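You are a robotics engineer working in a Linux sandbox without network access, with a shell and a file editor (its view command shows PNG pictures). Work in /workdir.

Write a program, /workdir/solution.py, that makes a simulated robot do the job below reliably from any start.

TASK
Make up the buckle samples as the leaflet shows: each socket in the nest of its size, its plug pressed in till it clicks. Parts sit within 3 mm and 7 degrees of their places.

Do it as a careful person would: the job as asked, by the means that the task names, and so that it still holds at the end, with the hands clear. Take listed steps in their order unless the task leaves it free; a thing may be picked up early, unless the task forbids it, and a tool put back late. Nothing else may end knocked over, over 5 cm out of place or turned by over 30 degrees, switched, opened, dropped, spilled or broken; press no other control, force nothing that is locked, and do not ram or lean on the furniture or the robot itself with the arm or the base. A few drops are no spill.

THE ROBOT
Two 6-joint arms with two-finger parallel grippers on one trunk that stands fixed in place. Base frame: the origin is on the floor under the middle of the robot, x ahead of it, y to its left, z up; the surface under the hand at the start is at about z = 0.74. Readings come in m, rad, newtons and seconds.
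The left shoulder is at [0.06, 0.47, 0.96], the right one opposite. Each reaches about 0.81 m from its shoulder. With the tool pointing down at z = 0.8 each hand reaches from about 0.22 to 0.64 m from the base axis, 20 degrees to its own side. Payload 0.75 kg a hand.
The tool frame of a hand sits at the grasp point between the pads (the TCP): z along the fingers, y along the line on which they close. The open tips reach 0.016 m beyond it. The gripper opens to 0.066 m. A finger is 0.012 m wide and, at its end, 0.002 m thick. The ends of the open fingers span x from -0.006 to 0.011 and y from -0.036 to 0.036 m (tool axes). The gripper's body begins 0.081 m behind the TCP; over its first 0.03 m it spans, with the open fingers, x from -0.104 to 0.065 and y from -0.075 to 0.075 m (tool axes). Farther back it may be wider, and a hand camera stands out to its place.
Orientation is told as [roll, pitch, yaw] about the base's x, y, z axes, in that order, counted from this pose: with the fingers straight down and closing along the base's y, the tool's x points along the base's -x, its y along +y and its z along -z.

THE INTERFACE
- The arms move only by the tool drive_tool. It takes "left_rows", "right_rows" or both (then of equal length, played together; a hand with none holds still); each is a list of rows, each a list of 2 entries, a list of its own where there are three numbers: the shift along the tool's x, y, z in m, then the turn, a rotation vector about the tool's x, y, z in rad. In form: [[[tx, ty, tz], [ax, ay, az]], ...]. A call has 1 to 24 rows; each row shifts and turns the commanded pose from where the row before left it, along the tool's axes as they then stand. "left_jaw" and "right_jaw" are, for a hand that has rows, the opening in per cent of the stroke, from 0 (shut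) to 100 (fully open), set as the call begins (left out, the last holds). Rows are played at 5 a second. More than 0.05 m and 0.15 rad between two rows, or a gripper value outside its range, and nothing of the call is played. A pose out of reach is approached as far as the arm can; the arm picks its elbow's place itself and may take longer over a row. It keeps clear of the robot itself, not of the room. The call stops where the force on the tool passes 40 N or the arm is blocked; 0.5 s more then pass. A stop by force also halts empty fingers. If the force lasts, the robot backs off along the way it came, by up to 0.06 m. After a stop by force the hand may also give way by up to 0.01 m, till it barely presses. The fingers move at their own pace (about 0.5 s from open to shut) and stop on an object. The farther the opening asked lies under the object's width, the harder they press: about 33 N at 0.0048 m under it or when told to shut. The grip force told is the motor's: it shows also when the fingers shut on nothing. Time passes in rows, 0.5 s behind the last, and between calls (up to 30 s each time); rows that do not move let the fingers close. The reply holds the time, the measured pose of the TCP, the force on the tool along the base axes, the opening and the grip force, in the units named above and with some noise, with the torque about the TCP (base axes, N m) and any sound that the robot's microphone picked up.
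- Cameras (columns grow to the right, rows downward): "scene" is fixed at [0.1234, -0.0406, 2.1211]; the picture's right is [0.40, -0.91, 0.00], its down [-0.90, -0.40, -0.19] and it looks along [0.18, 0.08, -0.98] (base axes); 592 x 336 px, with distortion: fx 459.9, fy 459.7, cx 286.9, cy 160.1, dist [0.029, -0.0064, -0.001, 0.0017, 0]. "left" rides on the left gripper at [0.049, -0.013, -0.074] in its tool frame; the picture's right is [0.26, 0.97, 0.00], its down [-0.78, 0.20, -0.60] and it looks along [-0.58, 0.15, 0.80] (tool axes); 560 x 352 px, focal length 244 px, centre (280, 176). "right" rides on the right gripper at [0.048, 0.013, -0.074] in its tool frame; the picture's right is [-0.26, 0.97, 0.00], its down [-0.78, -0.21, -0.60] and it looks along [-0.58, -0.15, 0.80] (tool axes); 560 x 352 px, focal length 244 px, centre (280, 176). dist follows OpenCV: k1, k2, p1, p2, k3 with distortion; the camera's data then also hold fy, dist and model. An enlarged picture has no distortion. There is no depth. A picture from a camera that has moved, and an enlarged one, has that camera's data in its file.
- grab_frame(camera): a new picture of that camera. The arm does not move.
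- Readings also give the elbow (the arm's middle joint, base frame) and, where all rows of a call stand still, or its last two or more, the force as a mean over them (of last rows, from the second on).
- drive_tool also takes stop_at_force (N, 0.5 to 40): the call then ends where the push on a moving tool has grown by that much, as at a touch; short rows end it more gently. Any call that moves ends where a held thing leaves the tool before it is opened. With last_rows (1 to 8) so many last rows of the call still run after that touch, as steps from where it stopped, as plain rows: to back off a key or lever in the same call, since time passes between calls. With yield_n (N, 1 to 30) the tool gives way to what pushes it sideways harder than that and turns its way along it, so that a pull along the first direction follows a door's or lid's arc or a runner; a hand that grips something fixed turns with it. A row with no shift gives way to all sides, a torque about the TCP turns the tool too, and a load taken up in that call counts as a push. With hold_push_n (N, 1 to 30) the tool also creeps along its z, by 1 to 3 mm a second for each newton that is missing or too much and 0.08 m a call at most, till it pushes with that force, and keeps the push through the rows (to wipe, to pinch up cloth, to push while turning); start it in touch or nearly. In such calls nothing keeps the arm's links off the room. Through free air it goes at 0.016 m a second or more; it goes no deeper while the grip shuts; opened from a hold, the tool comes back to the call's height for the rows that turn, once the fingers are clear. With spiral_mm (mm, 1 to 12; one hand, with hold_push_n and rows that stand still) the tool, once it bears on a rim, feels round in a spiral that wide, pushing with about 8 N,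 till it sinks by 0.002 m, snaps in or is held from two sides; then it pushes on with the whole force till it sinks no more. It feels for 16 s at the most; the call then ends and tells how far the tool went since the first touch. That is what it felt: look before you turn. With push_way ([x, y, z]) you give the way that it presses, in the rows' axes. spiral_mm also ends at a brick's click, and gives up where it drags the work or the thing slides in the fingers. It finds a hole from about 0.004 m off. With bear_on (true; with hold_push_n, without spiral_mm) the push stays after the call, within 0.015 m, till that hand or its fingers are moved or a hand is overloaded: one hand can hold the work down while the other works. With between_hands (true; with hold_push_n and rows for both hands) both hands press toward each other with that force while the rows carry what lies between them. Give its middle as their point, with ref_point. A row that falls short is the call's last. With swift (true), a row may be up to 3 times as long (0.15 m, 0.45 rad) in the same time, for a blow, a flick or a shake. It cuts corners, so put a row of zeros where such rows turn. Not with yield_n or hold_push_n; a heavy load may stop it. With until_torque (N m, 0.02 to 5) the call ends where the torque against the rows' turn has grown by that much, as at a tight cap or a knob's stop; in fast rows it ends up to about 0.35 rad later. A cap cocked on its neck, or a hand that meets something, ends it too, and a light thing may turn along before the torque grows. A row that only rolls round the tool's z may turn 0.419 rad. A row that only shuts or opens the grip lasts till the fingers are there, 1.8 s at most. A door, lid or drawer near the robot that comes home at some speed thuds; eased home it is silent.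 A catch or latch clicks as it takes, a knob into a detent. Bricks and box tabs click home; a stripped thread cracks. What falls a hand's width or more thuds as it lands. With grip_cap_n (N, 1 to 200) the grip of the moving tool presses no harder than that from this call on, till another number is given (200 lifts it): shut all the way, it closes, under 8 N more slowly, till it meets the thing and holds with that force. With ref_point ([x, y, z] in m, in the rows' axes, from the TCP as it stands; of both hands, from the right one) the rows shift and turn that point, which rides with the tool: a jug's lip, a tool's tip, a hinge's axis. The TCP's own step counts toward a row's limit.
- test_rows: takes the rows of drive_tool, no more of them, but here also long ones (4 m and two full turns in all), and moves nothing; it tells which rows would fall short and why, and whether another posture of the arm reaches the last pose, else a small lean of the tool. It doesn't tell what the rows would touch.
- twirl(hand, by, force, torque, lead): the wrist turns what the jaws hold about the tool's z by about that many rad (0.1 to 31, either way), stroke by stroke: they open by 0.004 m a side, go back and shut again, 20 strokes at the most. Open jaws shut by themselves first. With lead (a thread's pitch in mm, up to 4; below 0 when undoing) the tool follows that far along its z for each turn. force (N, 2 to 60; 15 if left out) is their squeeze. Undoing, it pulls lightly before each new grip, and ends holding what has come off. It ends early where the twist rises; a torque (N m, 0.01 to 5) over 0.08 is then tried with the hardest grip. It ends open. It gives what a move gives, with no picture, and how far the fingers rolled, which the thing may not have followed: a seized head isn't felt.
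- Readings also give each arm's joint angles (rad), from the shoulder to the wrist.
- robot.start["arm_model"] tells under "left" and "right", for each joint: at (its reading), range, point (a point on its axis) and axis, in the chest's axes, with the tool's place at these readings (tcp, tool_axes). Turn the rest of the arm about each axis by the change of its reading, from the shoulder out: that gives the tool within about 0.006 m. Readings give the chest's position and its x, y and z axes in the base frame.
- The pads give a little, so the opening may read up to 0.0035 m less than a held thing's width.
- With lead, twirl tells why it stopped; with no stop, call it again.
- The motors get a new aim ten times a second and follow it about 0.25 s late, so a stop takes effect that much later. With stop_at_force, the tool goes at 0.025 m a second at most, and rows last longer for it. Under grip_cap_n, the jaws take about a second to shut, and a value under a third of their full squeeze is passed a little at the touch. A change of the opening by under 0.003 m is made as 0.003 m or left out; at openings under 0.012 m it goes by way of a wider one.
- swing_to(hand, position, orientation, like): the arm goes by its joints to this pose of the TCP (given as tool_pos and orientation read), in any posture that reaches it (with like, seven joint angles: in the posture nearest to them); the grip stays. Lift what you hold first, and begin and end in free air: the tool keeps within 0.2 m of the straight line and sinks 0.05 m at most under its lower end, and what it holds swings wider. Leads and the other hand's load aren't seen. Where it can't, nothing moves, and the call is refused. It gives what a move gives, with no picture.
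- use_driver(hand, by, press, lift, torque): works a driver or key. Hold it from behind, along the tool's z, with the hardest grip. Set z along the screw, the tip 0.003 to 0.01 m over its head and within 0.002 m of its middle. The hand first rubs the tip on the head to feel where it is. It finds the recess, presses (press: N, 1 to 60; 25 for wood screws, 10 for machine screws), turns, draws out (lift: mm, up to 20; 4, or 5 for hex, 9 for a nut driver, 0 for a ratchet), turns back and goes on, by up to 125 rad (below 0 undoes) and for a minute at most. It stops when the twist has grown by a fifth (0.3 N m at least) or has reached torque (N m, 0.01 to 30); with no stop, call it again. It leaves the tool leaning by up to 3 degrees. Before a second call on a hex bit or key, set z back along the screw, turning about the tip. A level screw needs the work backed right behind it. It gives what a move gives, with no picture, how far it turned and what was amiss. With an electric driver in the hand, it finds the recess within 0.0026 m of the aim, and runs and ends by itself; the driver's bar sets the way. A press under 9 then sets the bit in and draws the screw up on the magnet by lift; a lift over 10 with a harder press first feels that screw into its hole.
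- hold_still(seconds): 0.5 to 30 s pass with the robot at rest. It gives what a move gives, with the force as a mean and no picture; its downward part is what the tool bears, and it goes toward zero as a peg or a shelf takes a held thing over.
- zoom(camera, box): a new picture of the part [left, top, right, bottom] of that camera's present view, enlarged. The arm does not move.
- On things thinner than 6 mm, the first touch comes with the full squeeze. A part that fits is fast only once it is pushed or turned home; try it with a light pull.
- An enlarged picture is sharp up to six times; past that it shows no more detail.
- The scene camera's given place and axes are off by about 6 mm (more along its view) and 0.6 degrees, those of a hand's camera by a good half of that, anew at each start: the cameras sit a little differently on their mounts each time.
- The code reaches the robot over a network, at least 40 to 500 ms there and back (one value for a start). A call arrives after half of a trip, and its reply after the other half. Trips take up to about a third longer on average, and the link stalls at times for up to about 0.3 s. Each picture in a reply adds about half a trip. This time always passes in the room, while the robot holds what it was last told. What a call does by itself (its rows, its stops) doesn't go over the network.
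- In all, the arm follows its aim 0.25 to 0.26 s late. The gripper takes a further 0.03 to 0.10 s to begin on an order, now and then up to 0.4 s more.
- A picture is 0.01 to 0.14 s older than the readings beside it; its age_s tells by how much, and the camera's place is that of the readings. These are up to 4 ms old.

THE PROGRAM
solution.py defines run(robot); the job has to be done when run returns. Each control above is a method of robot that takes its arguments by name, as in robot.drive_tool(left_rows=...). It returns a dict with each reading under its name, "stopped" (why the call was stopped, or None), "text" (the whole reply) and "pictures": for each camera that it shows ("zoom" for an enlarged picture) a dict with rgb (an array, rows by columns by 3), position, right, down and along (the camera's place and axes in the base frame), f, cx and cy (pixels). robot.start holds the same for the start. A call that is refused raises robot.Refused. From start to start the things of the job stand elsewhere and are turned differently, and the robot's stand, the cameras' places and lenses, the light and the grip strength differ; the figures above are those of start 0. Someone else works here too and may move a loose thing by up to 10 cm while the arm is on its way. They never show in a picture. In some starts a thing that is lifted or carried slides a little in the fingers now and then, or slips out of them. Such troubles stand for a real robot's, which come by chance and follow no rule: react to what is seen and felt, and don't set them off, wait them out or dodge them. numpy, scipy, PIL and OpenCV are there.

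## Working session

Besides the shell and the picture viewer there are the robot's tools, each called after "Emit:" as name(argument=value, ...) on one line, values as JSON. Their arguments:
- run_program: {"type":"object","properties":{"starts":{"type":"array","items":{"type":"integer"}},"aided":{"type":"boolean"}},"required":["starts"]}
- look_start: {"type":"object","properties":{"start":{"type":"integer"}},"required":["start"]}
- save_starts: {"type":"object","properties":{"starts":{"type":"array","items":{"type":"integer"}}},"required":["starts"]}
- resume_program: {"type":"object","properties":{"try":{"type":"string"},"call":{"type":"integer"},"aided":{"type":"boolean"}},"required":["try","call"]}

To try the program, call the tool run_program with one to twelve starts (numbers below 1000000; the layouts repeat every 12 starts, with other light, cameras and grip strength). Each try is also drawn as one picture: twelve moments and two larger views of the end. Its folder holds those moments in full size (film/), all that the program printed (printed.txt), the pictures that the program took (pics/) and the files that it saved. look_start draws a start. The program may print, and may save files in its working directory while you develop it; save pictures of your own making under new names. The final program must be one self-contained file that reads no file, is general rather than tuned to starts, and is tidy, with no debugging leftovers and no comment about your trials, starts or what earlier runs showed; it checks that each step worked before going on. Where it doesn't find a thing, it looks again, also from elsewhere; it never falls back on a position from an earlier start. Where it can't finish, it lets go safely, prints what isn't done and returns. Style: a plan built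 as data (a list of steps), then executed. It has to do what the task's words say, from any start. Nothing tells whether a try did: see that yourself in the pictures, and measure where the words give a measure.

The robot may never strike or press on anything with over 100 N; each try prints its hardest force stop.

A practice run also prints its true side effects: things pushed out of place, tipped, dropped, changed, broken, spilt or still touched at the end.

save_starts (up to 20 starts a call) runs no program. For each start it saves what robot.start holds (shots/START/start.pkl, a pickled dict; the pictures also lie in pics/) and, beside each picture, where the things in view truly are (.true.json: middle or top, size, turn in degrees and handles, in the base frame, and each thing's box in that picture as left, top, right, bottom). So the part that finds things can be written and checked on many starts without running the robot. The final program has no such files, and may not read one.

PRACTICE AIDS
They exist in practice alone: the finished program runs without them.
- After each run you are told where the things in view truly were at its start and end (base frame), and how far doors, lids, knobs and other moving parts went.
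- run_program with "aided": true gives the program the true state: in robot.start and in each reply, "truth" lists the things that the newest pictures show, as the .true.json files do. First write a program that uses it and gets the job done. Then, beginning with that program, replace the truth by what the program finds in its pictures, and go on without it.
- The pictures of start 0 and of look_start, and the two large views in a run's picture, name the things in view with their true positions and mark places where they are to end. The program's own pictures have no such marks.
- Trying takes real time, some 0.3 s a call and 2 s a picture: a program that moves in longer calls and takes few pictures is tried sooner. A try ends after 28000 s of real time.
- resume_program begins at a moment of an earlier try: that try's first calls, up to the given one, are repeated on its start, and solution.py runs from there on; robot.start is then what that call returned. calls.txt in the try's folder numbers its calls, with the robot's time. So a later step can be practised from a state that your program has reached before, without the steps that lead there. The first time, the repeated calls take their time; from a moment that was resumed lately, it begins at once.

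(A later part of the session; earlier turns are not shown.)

```bash
cd /workdir; cat src/i_feed.py src/j_job.py
```

```text
# ------------------------------------------------------------------ putting a part in

SLANT = 5 * DEG
NEAR_MOUTH = np.array([1.0 * MM, 1.0 * MM, 2.0 * MM, 0.02, 0.02, 0.015])


class Feed:
    """The way of a held part into its nest or socket, told in the axes of that mouth. The part goes in
    on a slant, sliding over the rim until its lower edge meets the far wall, and is then set upright."""

    def __init__(self, arm, goal, planner, things):
        self.arm, (self.part, _, grasp) = arm, arm.held
        size = self.part.shape.size
        self.depth = size[2] - HEAD * MM if self.part.kind == "plug" else NEST_DEPTH * MM
        self.foot = pose(p=size * (0, 0, -0.5))
        way_round = inv(goal) @ planner.ending(arm, grasp.pose, grasp.width)[1]
        self.to_mouth = way_round @ self.foot @ pose(p=(0, 0, self.depth))
        self.aim_at(goal)
        self.side = min((-1, 1), key=lambda side: self.awkwardness(side, things))

    def aim_at(self, goal):
        self.mouth = goal @ self.to_mouth

    def awkwardness(self, side, things):
        tools = np.array([self.tool(0, 0, 0, -side * SLANT), self.tool(0, 0, -self.depth, -side * SLANT / 2)])
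        left = room_left(tools, *hand_points(round(self.arm.opening, 3)), things)
        return min(50, strain(self.arm, tools, exact=True).sum()) + 2000 * max(0, 0.002 - left)

    def tool(self, x, y, z, slant=None):
        """The tool pose that brings the part's foot to a point."""
        slant = -self.side * SLANT if slant is None else slant
        return self.mouth @ pose(rot(0, slant), (x, y, z)) @ inv(self.arm.held.pose @ self.foot)

    def before(self, x, y, z):
        """The same, but towards the near rim."""
        return self.tool(x, y - self.side * 1.5 * MM, z)

    def miss(self):
        """Where the part's foot is."""
        return (inv(self.mouth) @ self.arm.tool @ self.arm.held.pose @ self.foot)[:3, 3]

    def enter(self, x, y):
        """Try once to get in; if that fails, go back up."""
        arm, side = self.arm, self.side
        arm.home_in(self.before(x, y, 4 * MM), arm.held.pose @ self.foot, NEAR_MOUTH, 3)
        shares = np.r_[np.zeros(4), np.arange(1, 11) / 10, np.ones(4)]
        heights = np.r_[2, 0.5, -1, -1.5, np.linspace(-1.8, -4.5, 10), -5.5, -6.5, -7.5, -8.5] * MM
        tools = [self.before(x, y + side * 3.5 * MM * share, z) for share, z in zip(shares, heights)]
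        forces = [self.mouth[:3, :3] @ (0, 2 * side * share, -3 * min(1, 3 * share)) for share in shares]
        arm.follow(arm.inverse(np.array(tools)), forces=forces)
        x, y, z = self.miss()
        lean = 8.5 * MM if self.part.kind == "plug" else 4.5 * MM
        if z < -4 * MM and abs(x) < 4.5 * MM and -4 * MM < y * side < lean:
            return True
        arm.glide(self.tool(x, y, 7 * MM), step=3 * MM)
        return False

    def straighten(self):
        """Set the part upright and lower it as far as it goes lightly; gives the tool's aim."""
        x, y, z = self.miss() * (1, 0.5, 1)
        y = np.clip(y, -2 * MM, 2 * MM)
        tools = [self.tool(x, y, z - 2 * MM, 0), self.tool(x, y, min(z - 3 * MM, -self.depth), 0)]
        self.arm.follow(self.arm.line(tools, 2.5 * MM), forces=-4 * UP)
        return tools[1]


def push(arm, tool, forces):
    """Press straight down along a tool pose, harder and harder, until a click is heard."""
    for force in takewhile(lambda _: not arm.clicked, forces):
        sunk = apply(arm.tool, PAD)[2] - apply(tool, PAD)[2]
        aim = arm.inverse(shifted(tool, (sunk - 2 * MM) * UP))
        arm.follow([aim] * 4, forces=np.outer(force - np.array([4, 2, 0, 0]), -UP))


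# ------------------------------------------------------------------ the job

SEEN_WELL = 0.5
PAD_FRAME = pose(p=PAD)
NEAR_PADS = np.array([1.2 * MM] * 3 + [0.02] * 3)
AHEAD_OF_PADS = [100, 0, 440, 214]
LOOKOUTS = ((0.42, 0.3), (0.55, 0.1), (0.55, -0.1), (0.42, -0.3), (0.35, -0.05))
AIMS = MM * np.array([(0, 0), (0, 0), (0, 1), (0, -1), (1.2, 0), (-1.2, 0), (0, 2), (0, -2), (1, 1), (-1, -1)])


def back_from(T, distance):
    return T @ pose(p=(0, 0, -distance))


def postures_facing(arm, point, heights, steepness):
    """Easy postures, drawn at random, in which the hand is within heights and its camera sees a point."""
    rng = np.random.default_rng(1)
    bearing = np.arctan2(*(point - arm.shoulder)[1::-1])
    q = rng.uniform((bearing - 0.3, -0.2, 0.7, -0.9, 0.5, -2.2), (bearing + 0.3, 1.0, 2.0, 0.9, 1.7, 2.2), (30000, 6))
    tools = arm.forward(q)
    low = lowest(tools, hand_points(FULL_OPENING, coarse=True)[0])
    sight = unit(point - (tools @ arm.mount)[:, :3, 3])
    ahead = np.sum(sight * (tools @ arm.mount @ pose(rot(0, 0.25)))[:, :3, 2], axis=1)
    facing = (ahead > 0.95) & (sight[:, 2] < -steepness)
    return q[facing & (low > heights[0]) & (low < heights[1]) & (tools[:, 0, 3] < 0.6)][:80]


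class Bench:
    """The two arms, the things on the table and the ways of handling them."""

    def __init__(self, robot):
        self.robot = robot
        self.arms = [Arm(robot, hand) for hand in HANDS]
        self.fixture = Thing("fixture", fixture_shape())
        self.leaflet = Thing("leaflet", block_shape((40, 460, 320), []))
        self.trunk = Thing("trunk", block_shape((400, 1200, 300), []))
        self.trunk.pose = pose(p=(TRUNK_FRONT, 0, TRUNK_TOP) - self.trunk.shape.size * (0.5, 0, 0.5))
        self.holders = [Thing(kind + " holder", holder_shape(kind)) for kind in ("socket", "plug")]
        self.parts = {f"{colour} {kind}": Thing(f"{colour} {kind}", shape(colour)) for colour in WEBBING
                      for kind, shape in (("socket", socket_shape), ("plug", plug_shape))}
        self.placed, self.latched, self.done = set(), set(), set()
        self.failed = {part: [] for part in self.parts.values()}
        self.fixture_in_scene = None
        self.surveyor = None

    @property
    def things(self):
        everything = [self.fixture, self.leaflet, self.trunk, *self.holders, *self.parts.values()]
        return [thing for thing in everything if thing.pose is not None]

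    @property
    def correction(self):
        """What takes the scene camera's given place to its true one."""
        return np.eye(4) if self.fixture_in_scene is None else self.fixture.pose @ inv(self.fixture_in_scene)

    def goal(self, part):
        """The pose in which a part belongs."""
        floor = (FIXTURE_SIZE[2] / 2 - NEST_DEPTH) * MM
        rise = part.shape.size[2] / 2
        if part.kind == "plug":
            rise = self.socket_of(part).shape.size[2] + HEAD * MM - rise
        return self.fixture.pose @ pose(p=(nest_centres()[part.colour] * MM, NEST_LINE * MM, floor + rise))

    def socket_of(self, part):
        return self.parts[part.colour + " socket"]

    def planner(self, part):
        return Planner(self.arms, part, self.goal(part), self.things, self.failed[part])

    # -- looking from above

    def park(self, but=None):
        """Take the hands out of the way and out of the scene camera's view."""
        for arm in self.arms:
            if arm is not but and np.abs(arm.joints - home_angles(arm)).max() > 0.1:
                travel(arm, home_angles(arm) + arm.offsets, self.things)
                with suppress(self.robot.Refused):
                    arm.swing(home_angles(arm))

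    def overviews(self):
        """Views from above, with what hides parts of them: the scene camera's, then the hand cameras'."""
        self.park()
        yield Overview(tiled_pictures(self.robot, "scene"), self.correction), []
        for x, y in LOOKOUTS:
            arm = self.arms[y < 0]
            self.park(but=arm)
            for posture in postures_facing(arm, np.array([x, y, TABLE_Z]), (0.93, 1.0), 0.8)[:1]:
                travel(arm, posture, self.things, **arm.jaws(FULL_OPENING))
                pictures = tiled_pictures(self.robot, arm.hand)
                view = Overview(pictures, arm.tool @ arm.mount @ inv(camera_pose(pictures[0])))
                yield view, [apply(arm.tool, hull) for hull in fingers_shape(arm.opening / MM).hulls]

    def take_stock(self, view, hiding, least):
        """Find in a view from above whatever has no pose yet."""
        for holder in self.holders:
            fits = find_block(view, holder.shape, "wood") if holder.pose is None else []
            if fits and fits[0].score > 1.1:
                holder.pose = fits[0].pose
        blocks = [block for block in [self.fixture, *self.holders] if block.pose is not None]
        known = [part.corners for part in self.parts.values() if part.pose is not None]
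        unknown = find_leaflet(view, self.leaflet, self.fixture) | view.covered_by(known, 2) | view.covered_by(hiding, 12)
        for colour in WEBBING:
            sought = [part for part in self.parts.values() if part.colour == colour and part.pose is None]
            if sought:
                blind = (colour == "white") & view.covered_by([self.fixture.corners], 1)
                find_parts(view, sought, blocks, unknown | blind, least)

    def survey(self, sought=None):
        """Look afresh where the loose things are, and go on looking till the one sought is found."""
        self.park()
        for thing in {self.leaflet, *self.holders, *self.parts.values()} - self.placed:
            thing.pose = None
        for least in (0.85, 0.55):
            for view, hiding in self.overviews():
                self.take_stock(view, hiding, least)
                if sought is None or sought.pose is not None:
                    return
        raise Setback(f"the {sought.name} is nowhere to be seen")

    # -- looking from the hands

    def covers(self, arm, target):
        """Solids, in the tool's axes, that may hide a thing from the hand's camera."""
        solids = fingers_shape(arm.opening / MM).solids
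        if arm.held and arm.held.part is not target:
            solids = solids + placed(arm.held.part.shape.solids, arm.held.pose)
        if target.pose is not None:
            solids = solids + [thing.box(arm.tool) for thing in self.things if thing not in (target, self.leaflet, self.trunk)
                               and box_distance(thing.centre, target) < 0.06 + thing.shape.size.max() / 2
                               and (target is not self.fixture or thing.kind != "holder")]
        return solids

    def see(self, arm, thing, box=None, learn=True, rivals=()):
        """The pose of a thing as the hand's camera shows it, or None if it is not there.
        Rivals are other poses that it may have, in its own axes."""
        expected = seen, _, doubt = self.surveyor.expect(arm, thing)
        border = 0.008 + 3 * np.sqrt(np.diag(doubt)[:3].max())
        view = arm.look(picture_box(arm, apply(seen, thing.shape.corners), border) if box is None else box)
        covers = self.covers(arm, thing)
        fit = search_pose(thing.shape, [view], seen, doubt, covers)
        to_beat = fit.score + 0.1
        for rival in rivals if fit.score < 0.75 else ():
            back = adjoint(inv(rival))
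            other = search_pose(thing.shape, [view], seen @ rival, back @ doubt @ back.T, covers)
            if other.score > to_beat:
                fit, learn, to_beat = other, False, other.score
        if fit.score < (0.8 if thing is self.fixture else 1) * SEEN_WELL or fit.count < 50:
            return None
        if learn:
            self.surveyor.learn(expected, fit)
        return arm.tool @ fit.pose

    def see_held(self, arm):
        """Find how the part sits in the fingers. It is thought to have moved far only where that fits
        the picture clearly better."""
        part, T, grasp = arm.held
        view = arm.look(picture_box(arm, apply(T, part.shape.corners), 0.012))
        covers = self.covers(arm, part)
        fit = fit_pose(part.shape, [view], T, T, doubt_about(T, PAD_FRAME, (0.7, 0.4, 0.7), (0.8, 2, 0.8)), covers)
        for play in (1, 2):
            doubt = doubt_about(T, PAD_FRAME, (2 * play, 0.6, 2 * play), play * np.array([2, 6, 2]))
            wide = search_pose(part.shape, [view], T, doubt, covers, 32 * play, 10)
            fit = wide if wide.score > fit.score + 0.04 else fit
            if fit.score > 0.7:
                break
        if fit.score < 0.3:
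            raise Setback(f"the {part.name} is not in the hand as it should be")
        arm.held = Grip(part, fit.pose, grasp)

    def see_mouth(self, arm, part):
        """The pose in which the held part belongs, from where its nest or its socket is now seen."""
        fixture = self.see(arm, self.fixture, AHEAD_OF_PADS)
        goal = self.goal(part) if fixture is None else fixture @ inv(self.fixture.pose) @ self.goal(part)
        if part.kind == "socket":
            return goal
        socket = self.socket_of(part)
        upright = goal @ inv(self.goal(part)) @ self.goal(socket)
        T = inv(arm.tool) @ upright @ inv(self.goal(socket)) @ socket.pose
        view = arm.look(picture_box(arm, apply(T, socket.shape.corners), 0.008))
        fit = search_pose(socket.shape, [view], T, nested_doubt(socket, socket), self.covers(arm, socket))
        if fit.score > SEEN_WELL and fit.count > 50:
            T = fit.pose
        mouth = apply(arm.tool @ T, socket.shape.size * (0, 0, 0.5))
        return shifted(goal, mouth - apply(upright, socket.shape.size * (0, 0, 0.5)))

    # -- handling

    def hover(self, part, pick):
        """Bring the open hand over a part."""
        self.park(but=pick.arm)
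        high = lookout(pick.arm, back_from(part.pose @ pick.grasp.pose, 0.04), part.centre, self.things)
        travel(pick.arm, pick.arm.inverse(high), self.things, **pick.arm.jaws(FULL_OPENING))

    def locate(self, arm, part, rivals=()):
        T = self.see(arm, part, rivals=rivals)
        if T is None:
            raise Setback(f"the {part.name} is no longer where it was")
        part.pose, part.doubt = T, level_doubt(T, 1, 1, 0.5, 0.5)

    def come_near(self, part, pick):
        """Bring the hand down to just short of a part and find the part once more."""
        tools = [back_from(part.pose @ pick.grasp.pose, back) for back in (0.04, 0.022)]
        pick.arm.glide(*tools, step=0.01, **pick.arm.jaws(pick.opening))
        self.locate(pick.arm, part)
        return part.pose @ pick.grasp.pose

    def move(self, part, choose):
        """Look for a part, choose a pick and carry it out; it is chosen anew if the part lies otherwise than it seemed."""
        self.survey(part)
        for _ in range(3):
            pick, seemed = choose(self.planner(part)), part.pose
            if not pick.arm:
                raise Setback(f"the {part.name} cannot be gripped")
            self.failed[part].append(pick)
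            self.hover(part, pick)
            self.locate(pick.arm, part, other_stances(part))
            if gap(seemed, part.pose)[1] < 20 * DEG:
                break
        if pick.slid is not None:
            return self.slide(part, pick)
        self.take(part, pick)
        (self.insert if pick.grasp.final else self.set_down)(pick.arm)
        self.failed[part].pop()

    def slide(self, part, pick):
        """Set the fingertips on a part that lies flat and draw it over the table."""
        arm, tool = pick.arm, self.come_near(part, pick)
        arm.glide(shifted(tool, 5 * MM * UP), step=4 * MM)
        arm.home_in(shifted(tool, 5 * MM * UP), PAD_FRAME, NEAR_PADS, 3)
        arm.follow(arm.line([tool], 2 * MM), forces=-3 * UP)
        arm.follow(arm.line(pick.slid, 3 * MM), forces=-5 * UP)
        arm.ease(0 * UP)
        self.lift(arm)

    def take(self, part, pick):
        """Grip a part, lift it and see how it sits."""
        arm, grasp, tool = pick.arm, pick.grasp, self.come_near(part, pick)
        for back, tries in ((0.012, 3), (0, 4)):
            arm.glide(back_from(tool, back), step=4 * MM)
            arm.home_in(back_from(tool, back), PAD_FRAME, NEAR_PADS, tries)
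        if gap(tool @ PAD_FRAME, arm.tool @ PAD_FRAME)[0] > 4.5 * MM:
            raise Setback(f"the {arm.hand} hand did not get round the {part.name}")
        hold = inv(arm.tool) @ part.pose
        arm.set_jaws(0, 5)
        if not -4 * MM < arm.opening - part.shape.size[np.argmax(np.abs(hold[1, :3]))] < 12 * MM:
            raise Setback(f"the {arm.hand} hand missed the {part.name}")
        hold[1, 3] -= apply(hold, apply(grasp.pose, PAD))[1]
        arm.held, part.pose = Grip(part, hold, grasp), None
        self.lift(arm)
        self.see_held(arm)

    def lift(self, arm):
        """Raise the hand, straight up if the arm reaches there."""
        above = shifted(arm.tool, RISE * UP)
        arm.glide(above if arm.inverse(above)[2] > 0.5 else raised(arm, arm.tool), step=5 * MM)

    def carry(self, arm, tool):
        """Take what the hand holds over the other things and down to a tool pose."""
        travel(arm, arm.inverse(raised(arm, tool)), self.things)
        arm.glide(tool, step=0.01)
        if arm.opening < 3 * MM:
            raise Setback(f"the {arm.held.part.name} slipped out")

    def let_go(self, arm, room):
        arm.held = None
        arm.set_jaws(arm.opening + room)
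        arm.glide(back_from(arm.tool, 0.035), step=6 * MM)

    def set_down(self, arm):
        """Put the held part on a free bit of the table from which it can go on."""
        part, _, grasp = arm.held
        place = self.planner(part).parking(arm, grasp.pose, grasp.width)[1]
        if place is None:
            raise Setback(f"there is no place for the {part.name}")

        def lowered(height):
            tool = place @ inv(arm.held.pose)
            if not arm.allows(arm.inverse(np.array([tool, shifted(tool, RISE * UP)]))).all():
                tool = place @ grasp.pose
            return shifted(tool, UP * (TABLE_Z + height - lowest(tool, outline_of(arm, False)[0])))

        self.carry(arm, lowered(0.02))
        with suppress(Setback):
            self.see_held(arm)
        arm.glide(lowered(0.006), step=4 * MM)
        arm.glide(lowered(-2.5 * MM), step=2 * MM, free=False)
        self.let_go(arm, 14 * MM)

    def insert(self, arm):
        """Feed the held part into its nest or socket, push it home and let go."""
        part, socket = arm.held.part, self.socket_of(arm.held.part)
        way = Feed(arm, self.goal(part), self.planner(part), self.things)
        self.carry(arm, way.tool(0, 0, 0.02))
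        self.see_held(arm)
        way.aim_at(self.see_mouth(arm, part))
        self.done.discard(socket)
        arm.clicked = False
        for x, y in AIMS:
            arm.glide(way.before(x, y, 7 * MM), step=4 * MM)
            self.see_held(arm)
            way.aim_at(self.see_mouth(arm, part))
            if way.enter(x, y):
                break
        else:
            raise Setback(f"the {part.name} did not go in")
        with suppress(Setback):
            push(arm, way.straighten(), (10,) if part is socket else (10, 15, 20, 25, 30))
        arm.ease(-2 * UP)
        if part is socket and way.miss()[2] > 4.5 * MM - way.depth:
            raise Setback(f"the {part.name} did not go down in its nest")
        if part is not socket:
            self.done.add(socket)
        if arm.clicked:
            self.latched.add(part)
        part.pose = self.goal(part)
        self.placed.add(part)
        self.let_go(arm, 8 * MM)
        self.confirm(arm, part)

    def confirm(self, arm, part):
        """See that a part which was let go stands in its nest or socket. It is done if it is home there."""
        socket, goal = self.socket_of(part), self.goal(part)
        loose = part is not socket and part not in self.latched
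        part.pose, part.doubt = shifted(goal, 3 * MM * loose * UP), nested_doubt(part, socket, 4 if loose else 0.5)
        self.see(arm, self.fixture, AHEAD_OF_PADS)
        T = self.see(arm, part, learn=False)
        if T is None or gap(T, goal)[0] > (20 if loose else 4.5) * MM:
            raise Setback(f"the {part.name} is not in its place")
        if loose:
            part.pose = T
            return
        lean = np.clip(pose_step(inv(goal) @ T)[3], -0.06, 0.06) if part is socket else 0
        pivot = pose(p=(0, 0, NEST_DEPTH * MM / 2 - part.shape.size[2] / 2))
        part.pose = goal @ pivot @ pose(rot(0, lean)) @ inv(pivot)
        self.done.add(part)

    def finish(self, part):
        """Look again at a part that was let go in its place, and press on a plug that has not clicked."""
        touches = self.planner(part).touches(apply(part.pose, part.shape.size * (0, 0, 0.5)), 0.0)
        if not touches:
            raise Setback(f"the {part.name} is out of reach")
        pick = touches[0][0]
        arm = pick.arm
        self.failed[part].append(pick)
        self.hover(part, pick)
        try:
            self.confirm(arm, part)
        except Setback:
            if part not in self.latched:
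                self.placed.discard(part)
                self.done.discard(self.socket_of(part))
            raise
        if part not in self.done:
            tool = self.come_near(part, pick)
            arm.glide(shifted(tool, 4 * MM * UP), step=4 * MM)
            arm.home_in(shifted(tool, 4 * MM * UP), PAD_FRAME, NEAR_PADS, 4)
            arm.clicked = False
            with suppress(Setback):
                arm.follow(arm.line([tool], 2 * MM), forces=-4 * UP)
                push(arm, tool, (10, 15, 20, 25, 30, 35))
            if arm.clicked:
                self.latched.add(part)
            arm.ease(0 * UP)
            self.lift(arm)

    def recover(self):
        """After a setback: put down what is still held, and clear the hands."""
        for arm in self.arms:
            for _ in range(3):
                if arm.held and arm.opening > 3 * MM:
                    with suppress(Setback, self.robot.Refused):
                        self.lift(arm)
                        self.set_down(arm)
            if np.abs(arm.joints - home_angles(arm)).max() > 0.1:
                with suppress(Setback, self.robot.Refused):
                    self.let_go(arm, 8 * MM)

    # -- the steps of the plan

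    def find_fixture(self):
        for arm in self.arms:
            with suppress(self.robot.Refused):
                arm.swing(home_angles(arm))
        for view, hiding in self.overviews():
            fits = find_block(view, self.fixture.shape, "white", 10)
            if fits and fits[0].score > 0.9:
                break
        else:
            raise Setback("the fixture is nowhere to be seen")
        shown = fits[0].pose
        self.fixture.pose = shifted(shown, UP * (TABLE_Z + self.fixture.shape.size[2] / 2 - shown[2, 3]))
        self.fixture.doubt = level_doubt(shown, 20, 4) if hiding else level_doubt(shown, 11, 0.7)
        self.fixture_in_scene = None if hiding else shown
        self.surveyor = Surveyor(self.arms, self.fixture)
        self.survey()

    def calibrate(self):
        """Let each hand see the fixture from several postures, to learn the errors of its joint readings."""
        for arm in self.arms:
            ends = apply(self.fixture.pose, [(-0.08, 0, 0), (0, 0, 0), (0.08, 0, 0)])
            point = min(ends, key=lambda end: np.linalg.norm(end - arm.shoulder))
            postures = list(postures_facing(arm, point, (SAFE_Z + 0.005, SAFE_Z + 0.05), 0.6))
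            mounted, seen = False, 0
            while seen < 3:
                if not postures:
                    raise Setback(f"the {arm.hand} hand cannot find the fixture")
                gains = [np.linalg.slogdet(self.surveyor.leverage(arm, q, self.fixture)[2])[1] for q in postures]
                travel(arm, postures.pop(int(np.argmax(gains))), self.things, **arm.jaws(FULL_OPENING))
                mounted = mounted or calibrate_mount(arm)
                seen += mounted and self.see(arm, self.fixture, [0, 0, *HAND_PICTURE]) is not None
            self.park()
        self.surveyor.pin_fixture()

    def gets_harder(self, part):
        """Whether a part is much easier to fetch now than once the parts before it stand in the fixture."""
        earlier = list(takewhile(lambda other: other is not part, self.parts.values()))
        later = [thing for thing in self.things if thing not in earlier]
        for other in earlier:
            later.append(Thing(other.name, other.shape))
            later[-1].pose = self.goal(other)
        cost = Planner(self.arms, part, self.goal(part), later).pick().cost
        return cost > 7 and self.planner(part).detour(cost - 1).arm is not None

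    def clear_way(self):
        """Fetch out the parts that the finished buckles would shut in."""
        self.survey()
        for part in self.parts.values():
            for _ in range(3):
                if part.pose is None or not self.gets_harder(part):
                    break
                self.move(part, Planner.detour)
                self.survey(part)

    def seat(self, name):
        """Bring a part to its place, by way of handier spots if need be."""
        part = self.parts[name]
        if part.kind == "plug":
            self.seat(self.socket_of(part).name)
        for _ in range(8):
            if part in self.done:
                return
            if part in self.placed:
                self.finish(part)
            else:
                self.move(part, Planner.pick)
        raise Setback(f"the {name} did not come home")


def other_stances(part):
    """Poses, in a socket's own axes, in which it looks much the same from above."""
    poses = part.pose @ np.array([pose(rot(1, turn * DEG)) for turn in (90, 180, 270)])
    poses = shifted(poses, np.outer(part.corners[:, 2].min() - lowest(poses, part.shape.corners), UP))
    return [inv(part.pose) @ T for T in poses if part.kind == "socket" and T[2, 2] > -0.5]


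def nested_doubt(part, socket, height_mm=0.5):
    """Covariance of a part in its nest, where it can lean a little."""
    below = part.shape.size[2] / 2 if part is socket else socket.shape.size[2] + HEAD * MM - part.shape.size[2] / 2
    return doubt_about(np.eye(4), pose(p=(0, 0, NEST_DEPTH * MM / 2 - below)), (0.5, 0.5, height_mm), (2.5, 0.6, 0.6))


# ------------------------------------------------------------------ the plan

Step = namedtuple("Step", "action arguments words needed", defaults=[True])
ATTEMPTS = 6


def make_plan():
    plan = [Step("find_fixture", (), "finding the fixture"),
            Step("calibrate", (), "calibrating the arms"),
            Step("clear_way", (), "fetching out parts that would be shut in", needed=False)]
    for colour, width in WEBBING.items():
        plan += [Step("seat", (colour + " socket",), f"the {colour} socket into the {width} mm nest"),
                 Step("seat", (colour + " plug",), f"the {colour} plug into its socket")]
    return plan + [Step("park", (), "clearing the hands")]


def carry_out(bench, step):
    """Try a step until it has worked, recovering from each setback; tells whether it did."""
    for _ in range(ATTEMPTS):
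        try:
            getattr(bench, step.action)(*step.arguments)
            return True
        except (Setback, bench.robot.Refused) as setback:
            print(f"Setback at {step.words}: {setback}.")
            bench.recover()
    return False


def run(robot):
    bench, plan = Bench(robot), make_plan()
    for number, step in enumerate(plan):
        if not carry_out(bench, step) and step.needed:
            with suppress(Setback, robot.Refused):
                bench.park()
            print("Not done: " + "; ".join(left.words for left in plan[number:]) + ".")
            return
    print("All five buckles are made up.")
```

```bash
cd /workdir; cat src/a_geom.py src/b_shapes.py src/d_arm.py
```

```text
"""Make up five side-release buckle samples on their fixture, in the leaflet's order."""
from collections import namedtuple
from contextlib import suppress
from functools import lru_cache
from itertools import product, takewhile

import cv2
import numpy as np
from scipy.spatial import ConvexHull
from scipy.spatial.transform import Rotation

MM = 1e-3
DEG = np.pi / 180
TABLE_Z = 0.74
UP = np.array([0.0, 0.0, 1.0])
HANDS = ("left", "right")


# ------------------------------------------------------------------ poses

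def rot(axis, angle):
    """Rotation about the x, y or z axis (0, 1, 2); angle may be an array."""
    c, s = np.cos(angle), np.sin(angle)
    i, j = (axis + 1) % 3, (axis + 2) % 3
    R = np.zeros(np.shape(angle) + (3, 3))
    R[..., axis, axis] = 1
    R[..., i, i] = R[..., j, j] = c
    R[..., j, i], R[..., i, j] = s, -s
    return R


def pose(R=None, p=(0, 0, 0)):
    T = np.eye(4)
    T[:3, 3] = p
    if R is not None:
        T[:3, :3] = R
    return T


def inv(T):
    return np.linalg.inv(T)


def apply(T, points):
    return np.asarray(points) @ T[:3, :3].T + T[:3, 3]


def shifted(T, offset):
    """The pose (or stack of poses) moved along the outer frame's axes."""
    T = np.array(T)
    T[..., :3, 3] += offset
    return T


def step_pose(step):
    """Pose from a shift and a rotation vector."""
    return pose(Rotation.from_rotvec(step[3:]).as_matrix(), step[:3])


def pose_step(T):
    return np.r_[T[:3, 3], Rotation.from_matrix(T[:3, :3]).as_rotvec()]


def gap(A, B):
    """Distance and angle between two poses."""
    step = pose_step(inv(A) @ B)
    return np.linalg.norm(step[:3]), np.linalg.norm(step[3:])


def blend(A, B, share):
    return A @ step_pose(share * pose_step(inv(A) @ B))


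def adjoint(T):
    """Turns a small step in T's own axes into the same step of the outer frame."""
    A = np.zeros((6, 6))
    A[:3, :3] = A[3:, 3:] = T[:3, :3]
    A[:3, 3:] = np.cross(T[:3, 3], T[:3, :3].T).T
    return A


def spread(shift_mm, turn_deg):
    """Covariance of a pose step from its standard deviations."""
    return np.diag(np.r_[np.ones(3) * shift_mm * MM, np.ones(3) * turn_deg * DEG] ** 2)


def unit(v):
    return v / np.linalg.norm(v, axis=-1, keepdims=True)


# ------------------------------------------------------------------ shapes (drawn in mm)

def box_corners(xs, ys, zs):
    return np.array(list(product(xs, ys, zs)), float)


def rectangle(x0, x1, y0, y1):
    return [(x0, y0), (x1, y0), (x1, y1), (x0, y1)]


def arc(cx, cy, rx, ry, a0, a1, n):
    return [(cx + rx * np.cos(a), cy + ry * np.sin(a)) for a in np.linspace(a0, a1, n) * DEG]


def mirrored(half):
    """Closed outline from its right half, given from bottom to top."""
    return list(half) + [(-x, y) for x, y in half[::-1]]


class Shape:
    """Points on a thing's edges, for fitting it to pictures, and convex solids that hide them."""

    def __init__(self, size, spacing, sharing=0.8):
        self.size = np.array(size) * MM
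        self.spacing, self.sharing = spacing, sharing
        self.hulls, self.rows = [], []

    def edge(self, a, b, n1, n2, sharp=True, radius=0.0):
        """A straight edge between two faces; a smooth one shows only as a silhouette.
        The points of a long edge share its errors, so each of them weighs less."""
        a, b = np.array(a, float), np.array(b, float)
        count = max(1, round(np.linalg.norm(b - a) / self.spacing))
        for share in (np.arange(count) + 0.5) / count:
            self.rows.append(np.r_[(a + share * (b - a)) * MM, unit(b - a), n1, n2, sharp,
                                   radius * MM, min(1.0, (12 / count) ** self.sharing)])

    def marking(self, outline, axis, level, side):
        """An outline on the face that looks along the y or z axis, to the given side."""
        normal = np.eye(3)[axis] * side
        points = np.insert(np.array(outline, float), axis, level, axis=1)
        for a, b in zip(points, np.roll(points, -1, axis=0)):
            self.edge(a, b, normal, normal)

    def prism(self, outline, axis, levels, radius=0.0):
        """Edges of an anticlockwise outline drawn out along the y or z axis."""
        flat = np.array(outline, float)
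        along = unit(np.roll(flat, -1, axis=0) - flat)
        normals = np.insert(along[:, ::-1] * [1, -1], axis, 0, axis=1)
        way = np.eye(3)[axis]
        for i, normal in enumerate(normals):
            a, b = (np.insert(flat[k % len(flat)], axis, 0) for k in (i, i + 1))
            for side, level in zip((-1, 1), levels):
                self.edge(a + way * level, b + way * level, normal, way * side, True, radius)
            before = normals[i - 1]
            sharp = before @ normal < 0.5
            self.edge(a + way * levels[0], a + way * levels[1], before, normal, sharp, radius * sharp)

    def slab(self, outline, half_thickness):
        """A convex solid from an outline in x and z."""
        self.hulls.append([(x, y, z) for x, z in outline for y in (-half_thickness, half_thickness)])

    def done(self):
        rows = np.array(self.rows)
        self.points, self.tangents, self.n1, self.n2 = (rows[:, i:i + 3] for i in (0, 3, 6, 9))
        self.sharp, self.radii, self.weights = rows[:, 12] > 0, rows[:, 13:14], rows[:, 14]
        self.hulls = [np.array(hull) * MM for hull in self.hulls]
        self.solids = [np.unique(ConvexHull(hull).equations.round(7), axis=0) for hull in self.hulls]
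        self.corners = box_corners(*zip(-self.size / 2, self.size / 2))
        return self


WEBBING = {"white": 20, "red": 25, "blue": 32, "green": 38, "black": 50}
FIXTURE_SIZE = (328.7, 64.85, 22.0)
NEST_LINE, NEST_DEPTH, NEST_PLAY = 8.4, 12.0, 0.68
HEAD = 23.0


def width_of(colour):
    return WEBBING[colour] + 10.0


def thickness_of(colour):
    return 9.25 + 0.08 * WEBBING[colour]


def nest_centres():
    """Distance of each nest from the middle of the fixture, along it."""
    ends = np.cumsum([width_of(colour) + 19 for colour in WEBBING]) - 164.5
    return {colour: end - width_of(colour) / 2 for colour, end in zip(WEBBING, ends)}


def socket_shape(colour):
    """x across, y through the faces, z towards the mouth."""
    web = WEBBING[colour]
    x, y, z = width_of(colour) / 2, thickness_of(colour) / 2, 16 + 0.2 * web
    shape = Shape((2 * x, 2 * y, 2 * z), 1.0)
    notch = arc(x, 4.5, 5.35, z - 13.66, 270, 90, 9)
    half = arc(x - 2.9, 2.9 - z, 2.9, 2.9, -90, 0, 4) + notch + [(x, z)]
    shape.prism(mirrored(half), 1, (-y, y), 0.52)
    for side in (-1, 1):
        shape.marking(rectangle(-web / 2, web / 2, 4.0 - z, 8.8 - z), 1, side * y, side)
    shape.marking(rectangle(2.05 - x, x - 2.05, 2.2 - y, y - 2.2), 2, z, 1)
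    for piece in [half[:5], half[-2:]] + [notch[i:i + 3:2] for i in range(0, 8, 2)]:
        shape.slab(mirrored(piece), y)
    return shape.done()


def plug_shape(colour):
    """x across, y through the faces, z from the prongs to the head."""
    web = WEBBING[colour]
    x, y, z = width_of(colour) / 2, thickness_of(colour) / 2, 19.5 + 0.2 * web
    neck = z - HEAD
    shape = Shape((2 * x, 2 * y, 2 * z), 1.0)
    head = mirrored([(x, neck)] + arc(x - 4, z - 4, 4, 4, 0, 90, 5))
    shape.prism(head, 1, (-y, y), 0.27)
    shape.slab(head, y)
    for side, top in product((-1, 1), (4.35, 11.9)):
        shape.marking(rectangle(-web / 2, web / 2, z - top - 3.8, z - top), 1, side * y, side)
    guide = mirrored([(0.6, -z), (2.85, 2.7 - z), (2.85, neck - 0.5)])
    latch = [(x - 5.6, -z), (x - 2.8, 2.7 - z), (x - 0.65, neck - 12.7), (x - 0.65, neck - 10.8),
             (x - 2.85, neck - 10.8), (x - 2.85, neck - 0.5), (x - 5.0, neck - 0.5), (x - 7.9, 2.7 - z)]
    for outline in (guide, latch, [(-a, b) for a, b in latch[::-1]]):
        shape.prism(outline, 1, (2.7 - y, y - 2.7))
    shape.slab(guide, y - 2.7)
    for side, piece in product((-1, 1), (latch[:4] + latch[7:], latch[4:])):
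        shape.slab([(side * a, b) for a, b in piece], y - 2.7)
    return shape.done()


def block_shape(size, pockets):
    """A block with rectangles (middle x, middle y, length, breadth) in its top."""
    x, y, z = np.array(size) / 2
    shape = Shape(size, 1.5, 0.4)
    shape.prism(rectangle(-x, x, -y, y), 2, (-z, z))
    shape.slab(rectangle(-x, x, -z, z), y)
    for u, v, length, breadth in pockets:
        shape.marking(rectangle(u - length / 2, u + length / 2, v - breadth / 2, v + breadth / 2), 2, z, 1)
    return shape.done()


def fixture_shape():
    """x from the smallest nest to the largest, y from the labels to the nests."""
    nests = [(u, NEST_LINE, width_of(colour) + NEST_PLAY, thickness_of(colour) + NEST_PLAY)
             for colour, u in nest_centres().items()]
    labels = [(u, NEST_LINE - 28.8, 36.0, 14.0) for u in nest_centres().values()]
    return block_shape(FIXTURE_SIZE, nests + labels)


def holder_shape(kind):
    """x along the row of pockets."""
    height, breadth = (36, 7.4) if kind == "plug" else (16, 12.8)
    return block_shape((240, 84, height), [(u, 0, breadth, 34) for u in range(-96, 97, 48)])


def finger_corner(side, near, outer, back, opening):
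    """A point on a finger's edge, so far back from its tip, in the tool's axes."""
    x = 7.8 + 0.205 * back if near else -2.0 - 0.362 * back
    y = opening / 2 + (2.2 + 0.425 * back if outer else 0.1 * back)
    return np.array([x, side * y, 16.0 - back])


def fingers_shape(opening):
    shape = Shape((1, 1, 1), 1.5)
    for side in (-1, 1):
        across = [unit(np.array([-1, 0, 0.362])), unit(np.array([1, 0, 0.205]))]
        faces = [unit(np.array([0, -side, -0.1])), unit(np.array([0, side, 0.425]))]
        for near, outer in product((0, 1), (0, 1)):
            ends = [finger_corner(side, near, outer, back, opening) for back in (0, 36)]
            shape.edge(*ends, across[near], faces[outer], False)
        for outer in (0, 1):
            ends = [finger_corner(side, near, outer, 0, opening) for near in (0, 1)]
            shape.edge(*ends, faces[outer], UP, False)
        shape.hulls.append([finger_corner(side, *corner, opening) for corner in product((0, 1), (0, 1), (0, 54))])
        shape.hulls.append([(x, side * (opening / 2 + y), z) for y in (5.5, 27.5) for x, z in
                            ((19, -36), (26, -43), (29, -50), (25, -58), (-27, -58), (-21, -36))])
    return shape.done()


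# ------------------------------------------------------------------ the arms

UPPER_ARM, FOREARM, WRIST, BEND = 0.30585, 0.3, 0.19976, 0.1959
JOINT_LOW = np.array([-3.0, -1.7, 0.63, -3.0, 0.12, -3.0])
JOINT_HIGH = np.array([3.0, 1.21, 3.0, 3.0, 2.15, 3.0])
SAG = np.array([0.0, 0.020, 0.011, 0.0, 0.0, 0.0])
SLACK = np.array([0.004, 0.012, 0.007, 0.002, 0.002, 0.002])
STIFFNESS = np.array([84.0, 262.0, 228.0, 58.0, 106.0, 40.0])
TRUST = np.array([0.7, 0.7, 0.7, 0.4, 0.4, 0.4])
TOOL_DOWN = np.diag([-1.0, 1.0, -1.0])
FULL_OPENING = 66 * MM
PAD = np.array([2.9, 0.0, 16.0]) * MM


class Setback(Exception):
    """A step did not work as planned."""


class Arm:
    """One arm: its kinematics, what it was last told and what it last reported."""

    def __init__(self, robot, hand):
        self.robot, self.hand = robot, hand
        self.side = 1.0 if hand == "right" else -1.0
        self.signs = np.array([self.side, 1, 1, self.side, 1, self.side])
        self.shoulder = np.add(robot.start["chest position"], robot.start["arm_model"][hand]["point"][1]).round(3)
        self.offsets = np.zeros(6)
        self.held, self.clicked = None, False
        self.read(robot.start)
        self.command = self.joints.copy()
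        self.mount = inv(self.forward(self.joints)) @ camera_pose(robot.start["pictures"][hand])
        self.focus = robot.start["pictures"][hand]["f"]

    @property
    def angles(self):
        """The best guess of the true joint angles."""
        return self.joints + self.offsets

    @property
    def tool(self):
        return self.forward(self.angles)

    def links(self, q):
        """Elbow, wrist and the frames behind each joint, for joint angles or a stack of them."""
        q = np.moveaxis(np.asarray(q, float), -1, 0)
        turret = rot(2, q[0])
        forearm = turret @ rot(1, q[1] + q[2])
        rolled = forearm @ rot(2, q[3])
        elbow = self.shoulder + UPPER_ARM * (turret @ rot(1, q[1] + BEND))[..., 2]
        return elbow, elbow + FOREARM * forearm[..., 2], (turret, forearm, rolled, rolled @ rot(1, q[4]) @ rot(2, q[5]))

    def forward(self, q):
        _, wrist, frames = self.links(q)
        T = np.zeros(wrist.shape[:-1] + (4, 4))
        T[..., :3, :3], T[..., :3, 3], T[..., 3, 3] = frames[3], wrist + WRIST * frames[3][..., 2], 1
        return T

    def inverse(self, T):
        """Joint angles for a tool pose or a stack of them; not a number where it is out of reach."""
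        wrist = T[..., :3, 3] - WRIST * T[..., :3, 2] - self.shoulder
        out = np.hypot(wrist[..., 0], wrist[..., 1])
        cosine = (np.sum(wrist ** 2, axis=-1) - UPPER_ARM ** 2 - FOREARM ** 2) / (2 * UPPER_ARM * FOREARM)
        fold = np.arccos(np.where(np.abs(cosine) <= 1, cosine, np.nan))
        pitch = np.arctan2(out, wrist[..., 2]) - np.arctan2(FOREARM * np.sin(fold), UPPER_ARM + FOREARM * np.cos(fold))
        turn = np.arctan2(wrist[..., 1], wrist[..., 0])
        M = np.swapaxes(rot(2, turn) @ rot(1, pitch + fold), -1, -2) @ T[..., :3, :3]
        return np.stack([turn, pitch - BEND, fold + BEND, np.arctan2(M[..., 1, 2], M[..., 0, 2]),
                         np.arccos(np.clip(M[..., 2, 2], -1, 1)), np.arctan2(M[..., 2, 1], -M[..., 2, 0])], axis=-1)

    def jacobian(self, q):
        """Steps of the tool, in its own axes, for steps of the joints."""
        elbow, wrist, (turret, forearm, rolled, tool) = self.links(q)
        axes = np.array([UP, turret[:, 1], turret[:, 1], forearm[:, 2], rolled[:, 1], tool[:, 2]])
        levers = wrist + WRIST * tool[:, 2] - np.array([self.shoulder, self.shoulder, elbow, wrist, wrist, wrist])
        return np.c_[np.cross(axes, levers) @ tool, axes @ tool].T

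    def read(self, reply):
        """Take in a reply; the joint angles are refined with the finer reading of the tool's pose."""
        self.reply = reply
        self.clicked |= any(sound in reply["text"].partition("heard")[2] for sound in ("snap", "click"))
        self.opening = reply[self.hand + "_grip_width"]
        q = np.delete(reply[self.hand + "_joint angles"], 2) * self.signs
        turn = Rotation.from_euler("xyz", reply[self.hand + "_orientation"]).as_matrix()
        miss = pose_step(inv(self.forward(q)) @ pose(turn @ TOOL_DOWN, reply[self.hand + "_tool_pos"]))
        J, weight = self.jacobian(q), np.array([25, 25, 25, 1, 1, 1])
        self.joints = q + np.linalg.solve(np.eye(6) + (J.T * weight) @ J, (J.T * weight) @ miss)

    def allows(self, angles):
        with np.errstate(invalid="ignore"):
            q = angles - self.offsets
            return np.all((q >= JOINT_LOW) & (q <= JOINT_HIGH), axis=-1)

    def play(self, commands, **options):
        """Send joint commands as rows."""
        if not np.all(np.isfinite(commands)):
            raise Setback(f"the {self.hand} arm cannot reach so far")
        ends = np.vstack([self.command, commands])
        counts = [int(max(np.divide(gap(*self.forward(pair)), (0.045, 0.14)))) + 1 for pair in zip(ends, ends[1:])]
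        commands = np.vstack([np.linspace(a, b, count + 1)[1:] for a, b, count in zip(ends, ends[1:], counts)])
        for first in range(0, len(commands), 24):
            poses = self.forward(np.vstack([self.command, commands[first:first + 24]]))
            steps = [pose_step(inv(A) @ B) for A, B in zip(poses, poses[1:])]
            rows = [[step[:3].tolist(), step[3:].tolist()] for step in steps]
            self.read(self.robot.drive_tool(**{self.hand + "_rows": rows}, **options))
            self.command = np.array(commands[first:first + 24][-1])
            if self.reply["stopped"]:
                self.command = self.joints.copy()
                raise Setback(f"the {self.hand} arm was stopped: {self.reply['stopped'].partition('(the')[0]}")

    def give(self, force):
        """How far the joints give way when the pads push with a force along the base axes."""
        local = np.asarray(force) @ self.tool[:3, :3]
        return np.concatenate([local, np.cross(PAD, local)], axis=-1) @ self.jacobian(self.angles) / STIFFNESS

    def follow(self, path, free=True, forces=None, **options):
        """Move through joint angles, pushing with a force in each. Each joint is led by its friction;
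        in free air the arm's rest shows where its command really lies."""
        path = np.vstack([self.angles, path]) - self.offsets
        commands, way = [], np.zeros(6)
        for before, after in zip(path, path[1:]):
            way = np.where(np.abs(after - before) > 1e-4, np.clip((after - before) / 0.001, -1, 1), way)
            lead = np.where(way != 0, way * SLACK, np.clip(self.command + SAG - path[0], -1.5 * SLACK, 1.5 * SLACK))
            commands.append(after - SAG + lead)
        if forces is not None:
            commands, free = commands + self.give(forces), False
        commands = list(np.minimum(commands, JOINT_HIGH + 0.025))
        self.play(commands + commands[-1:], **options)
        if free:
            middle = self.joints - SAG
            sure = (np.abs(self.joints - path[0]) > 0.003) & (np.abs(way) == 1)
            told = np.where(sure, middle + way * SLACK, np.clip(self.command, middle - 1.3 * SLACK, middle + 1.3 * SLACK))
            self.command = self.command + TRUST * (told - self.command)

    def line(self, goals, step):
        """Joint angles along straight lines through tool poses."""
        poses = [self.tool]
        for goal in goals:
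            distance, angle = gap(poses[-1], goal)
            count = int(max(distance / step, angle / 0.06)) + 1
            poses += [blend(poses[-1], goal, (k + 1) / count) for k in range(count)]
        path = self.inverse(np.array(poses[1:]))
        if not np.all(np.abs(np.diff(np.vstack([self.angles, path]), axis=0)) < 0.6):
            raise Setback(f"the {self.hand} arm cannot reach so far")
        return path

    def glide(self, *goals, step=8 * MM, **options):
        self.follow(self.line(goals, step), **options)

    def home_in(self, goal, point, limits, tries):
        """Correct the tool until a point of it lies within limits along the axes of a frame on it."""
        for _ in range(tries):
            if np.all(np.abs(pose_step(inv(goal @ point) @ self.tool @ point)) <= limits):
                break
            self.glide(goal)

    def jaws(self, opening):
        """The option that sets the jaws as a move begins."""
        return {self.hand + "_jaw": float(np.clip(100 * opening / FULL_OPENING, 0, 100))}

    def set_jaws(self, opening, rows=3):
        self.play([self.command] * rows, **self.jaws(opening))

    def ease(self, force):
        """Take back a push, but for a small force."""
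        rest = self.joints - SAG + self.give(force)
        self.play([self.command + share * (rest - self.command) for share in (0.25, 0.5, 0.75, 1)])

    def swing(self, q):
        """Go to joint angles by an absolute command."""
        T = self.forward(q)
        self.read(self.robot.swing_to(
            hand=self.hand, position=T[:3, 3].tolist(), like=np.insert(q * self.signs, 2, 0).tolist(),
            orientation=Rotation.from_matrix(T[:3, :3] @ TOOL_DOWN).as_euler("xyz").tolist()))
        self.command = np.array(q)

    def look(self, box):
        """An enlarged picture from the hand's camera, placed in the tool's axes."""
        reply = self.robot.zoom(camera=self.hand, box=[int(v) for v in box])
        return View(reply["pictures"]["zoom"], self.mount)
```

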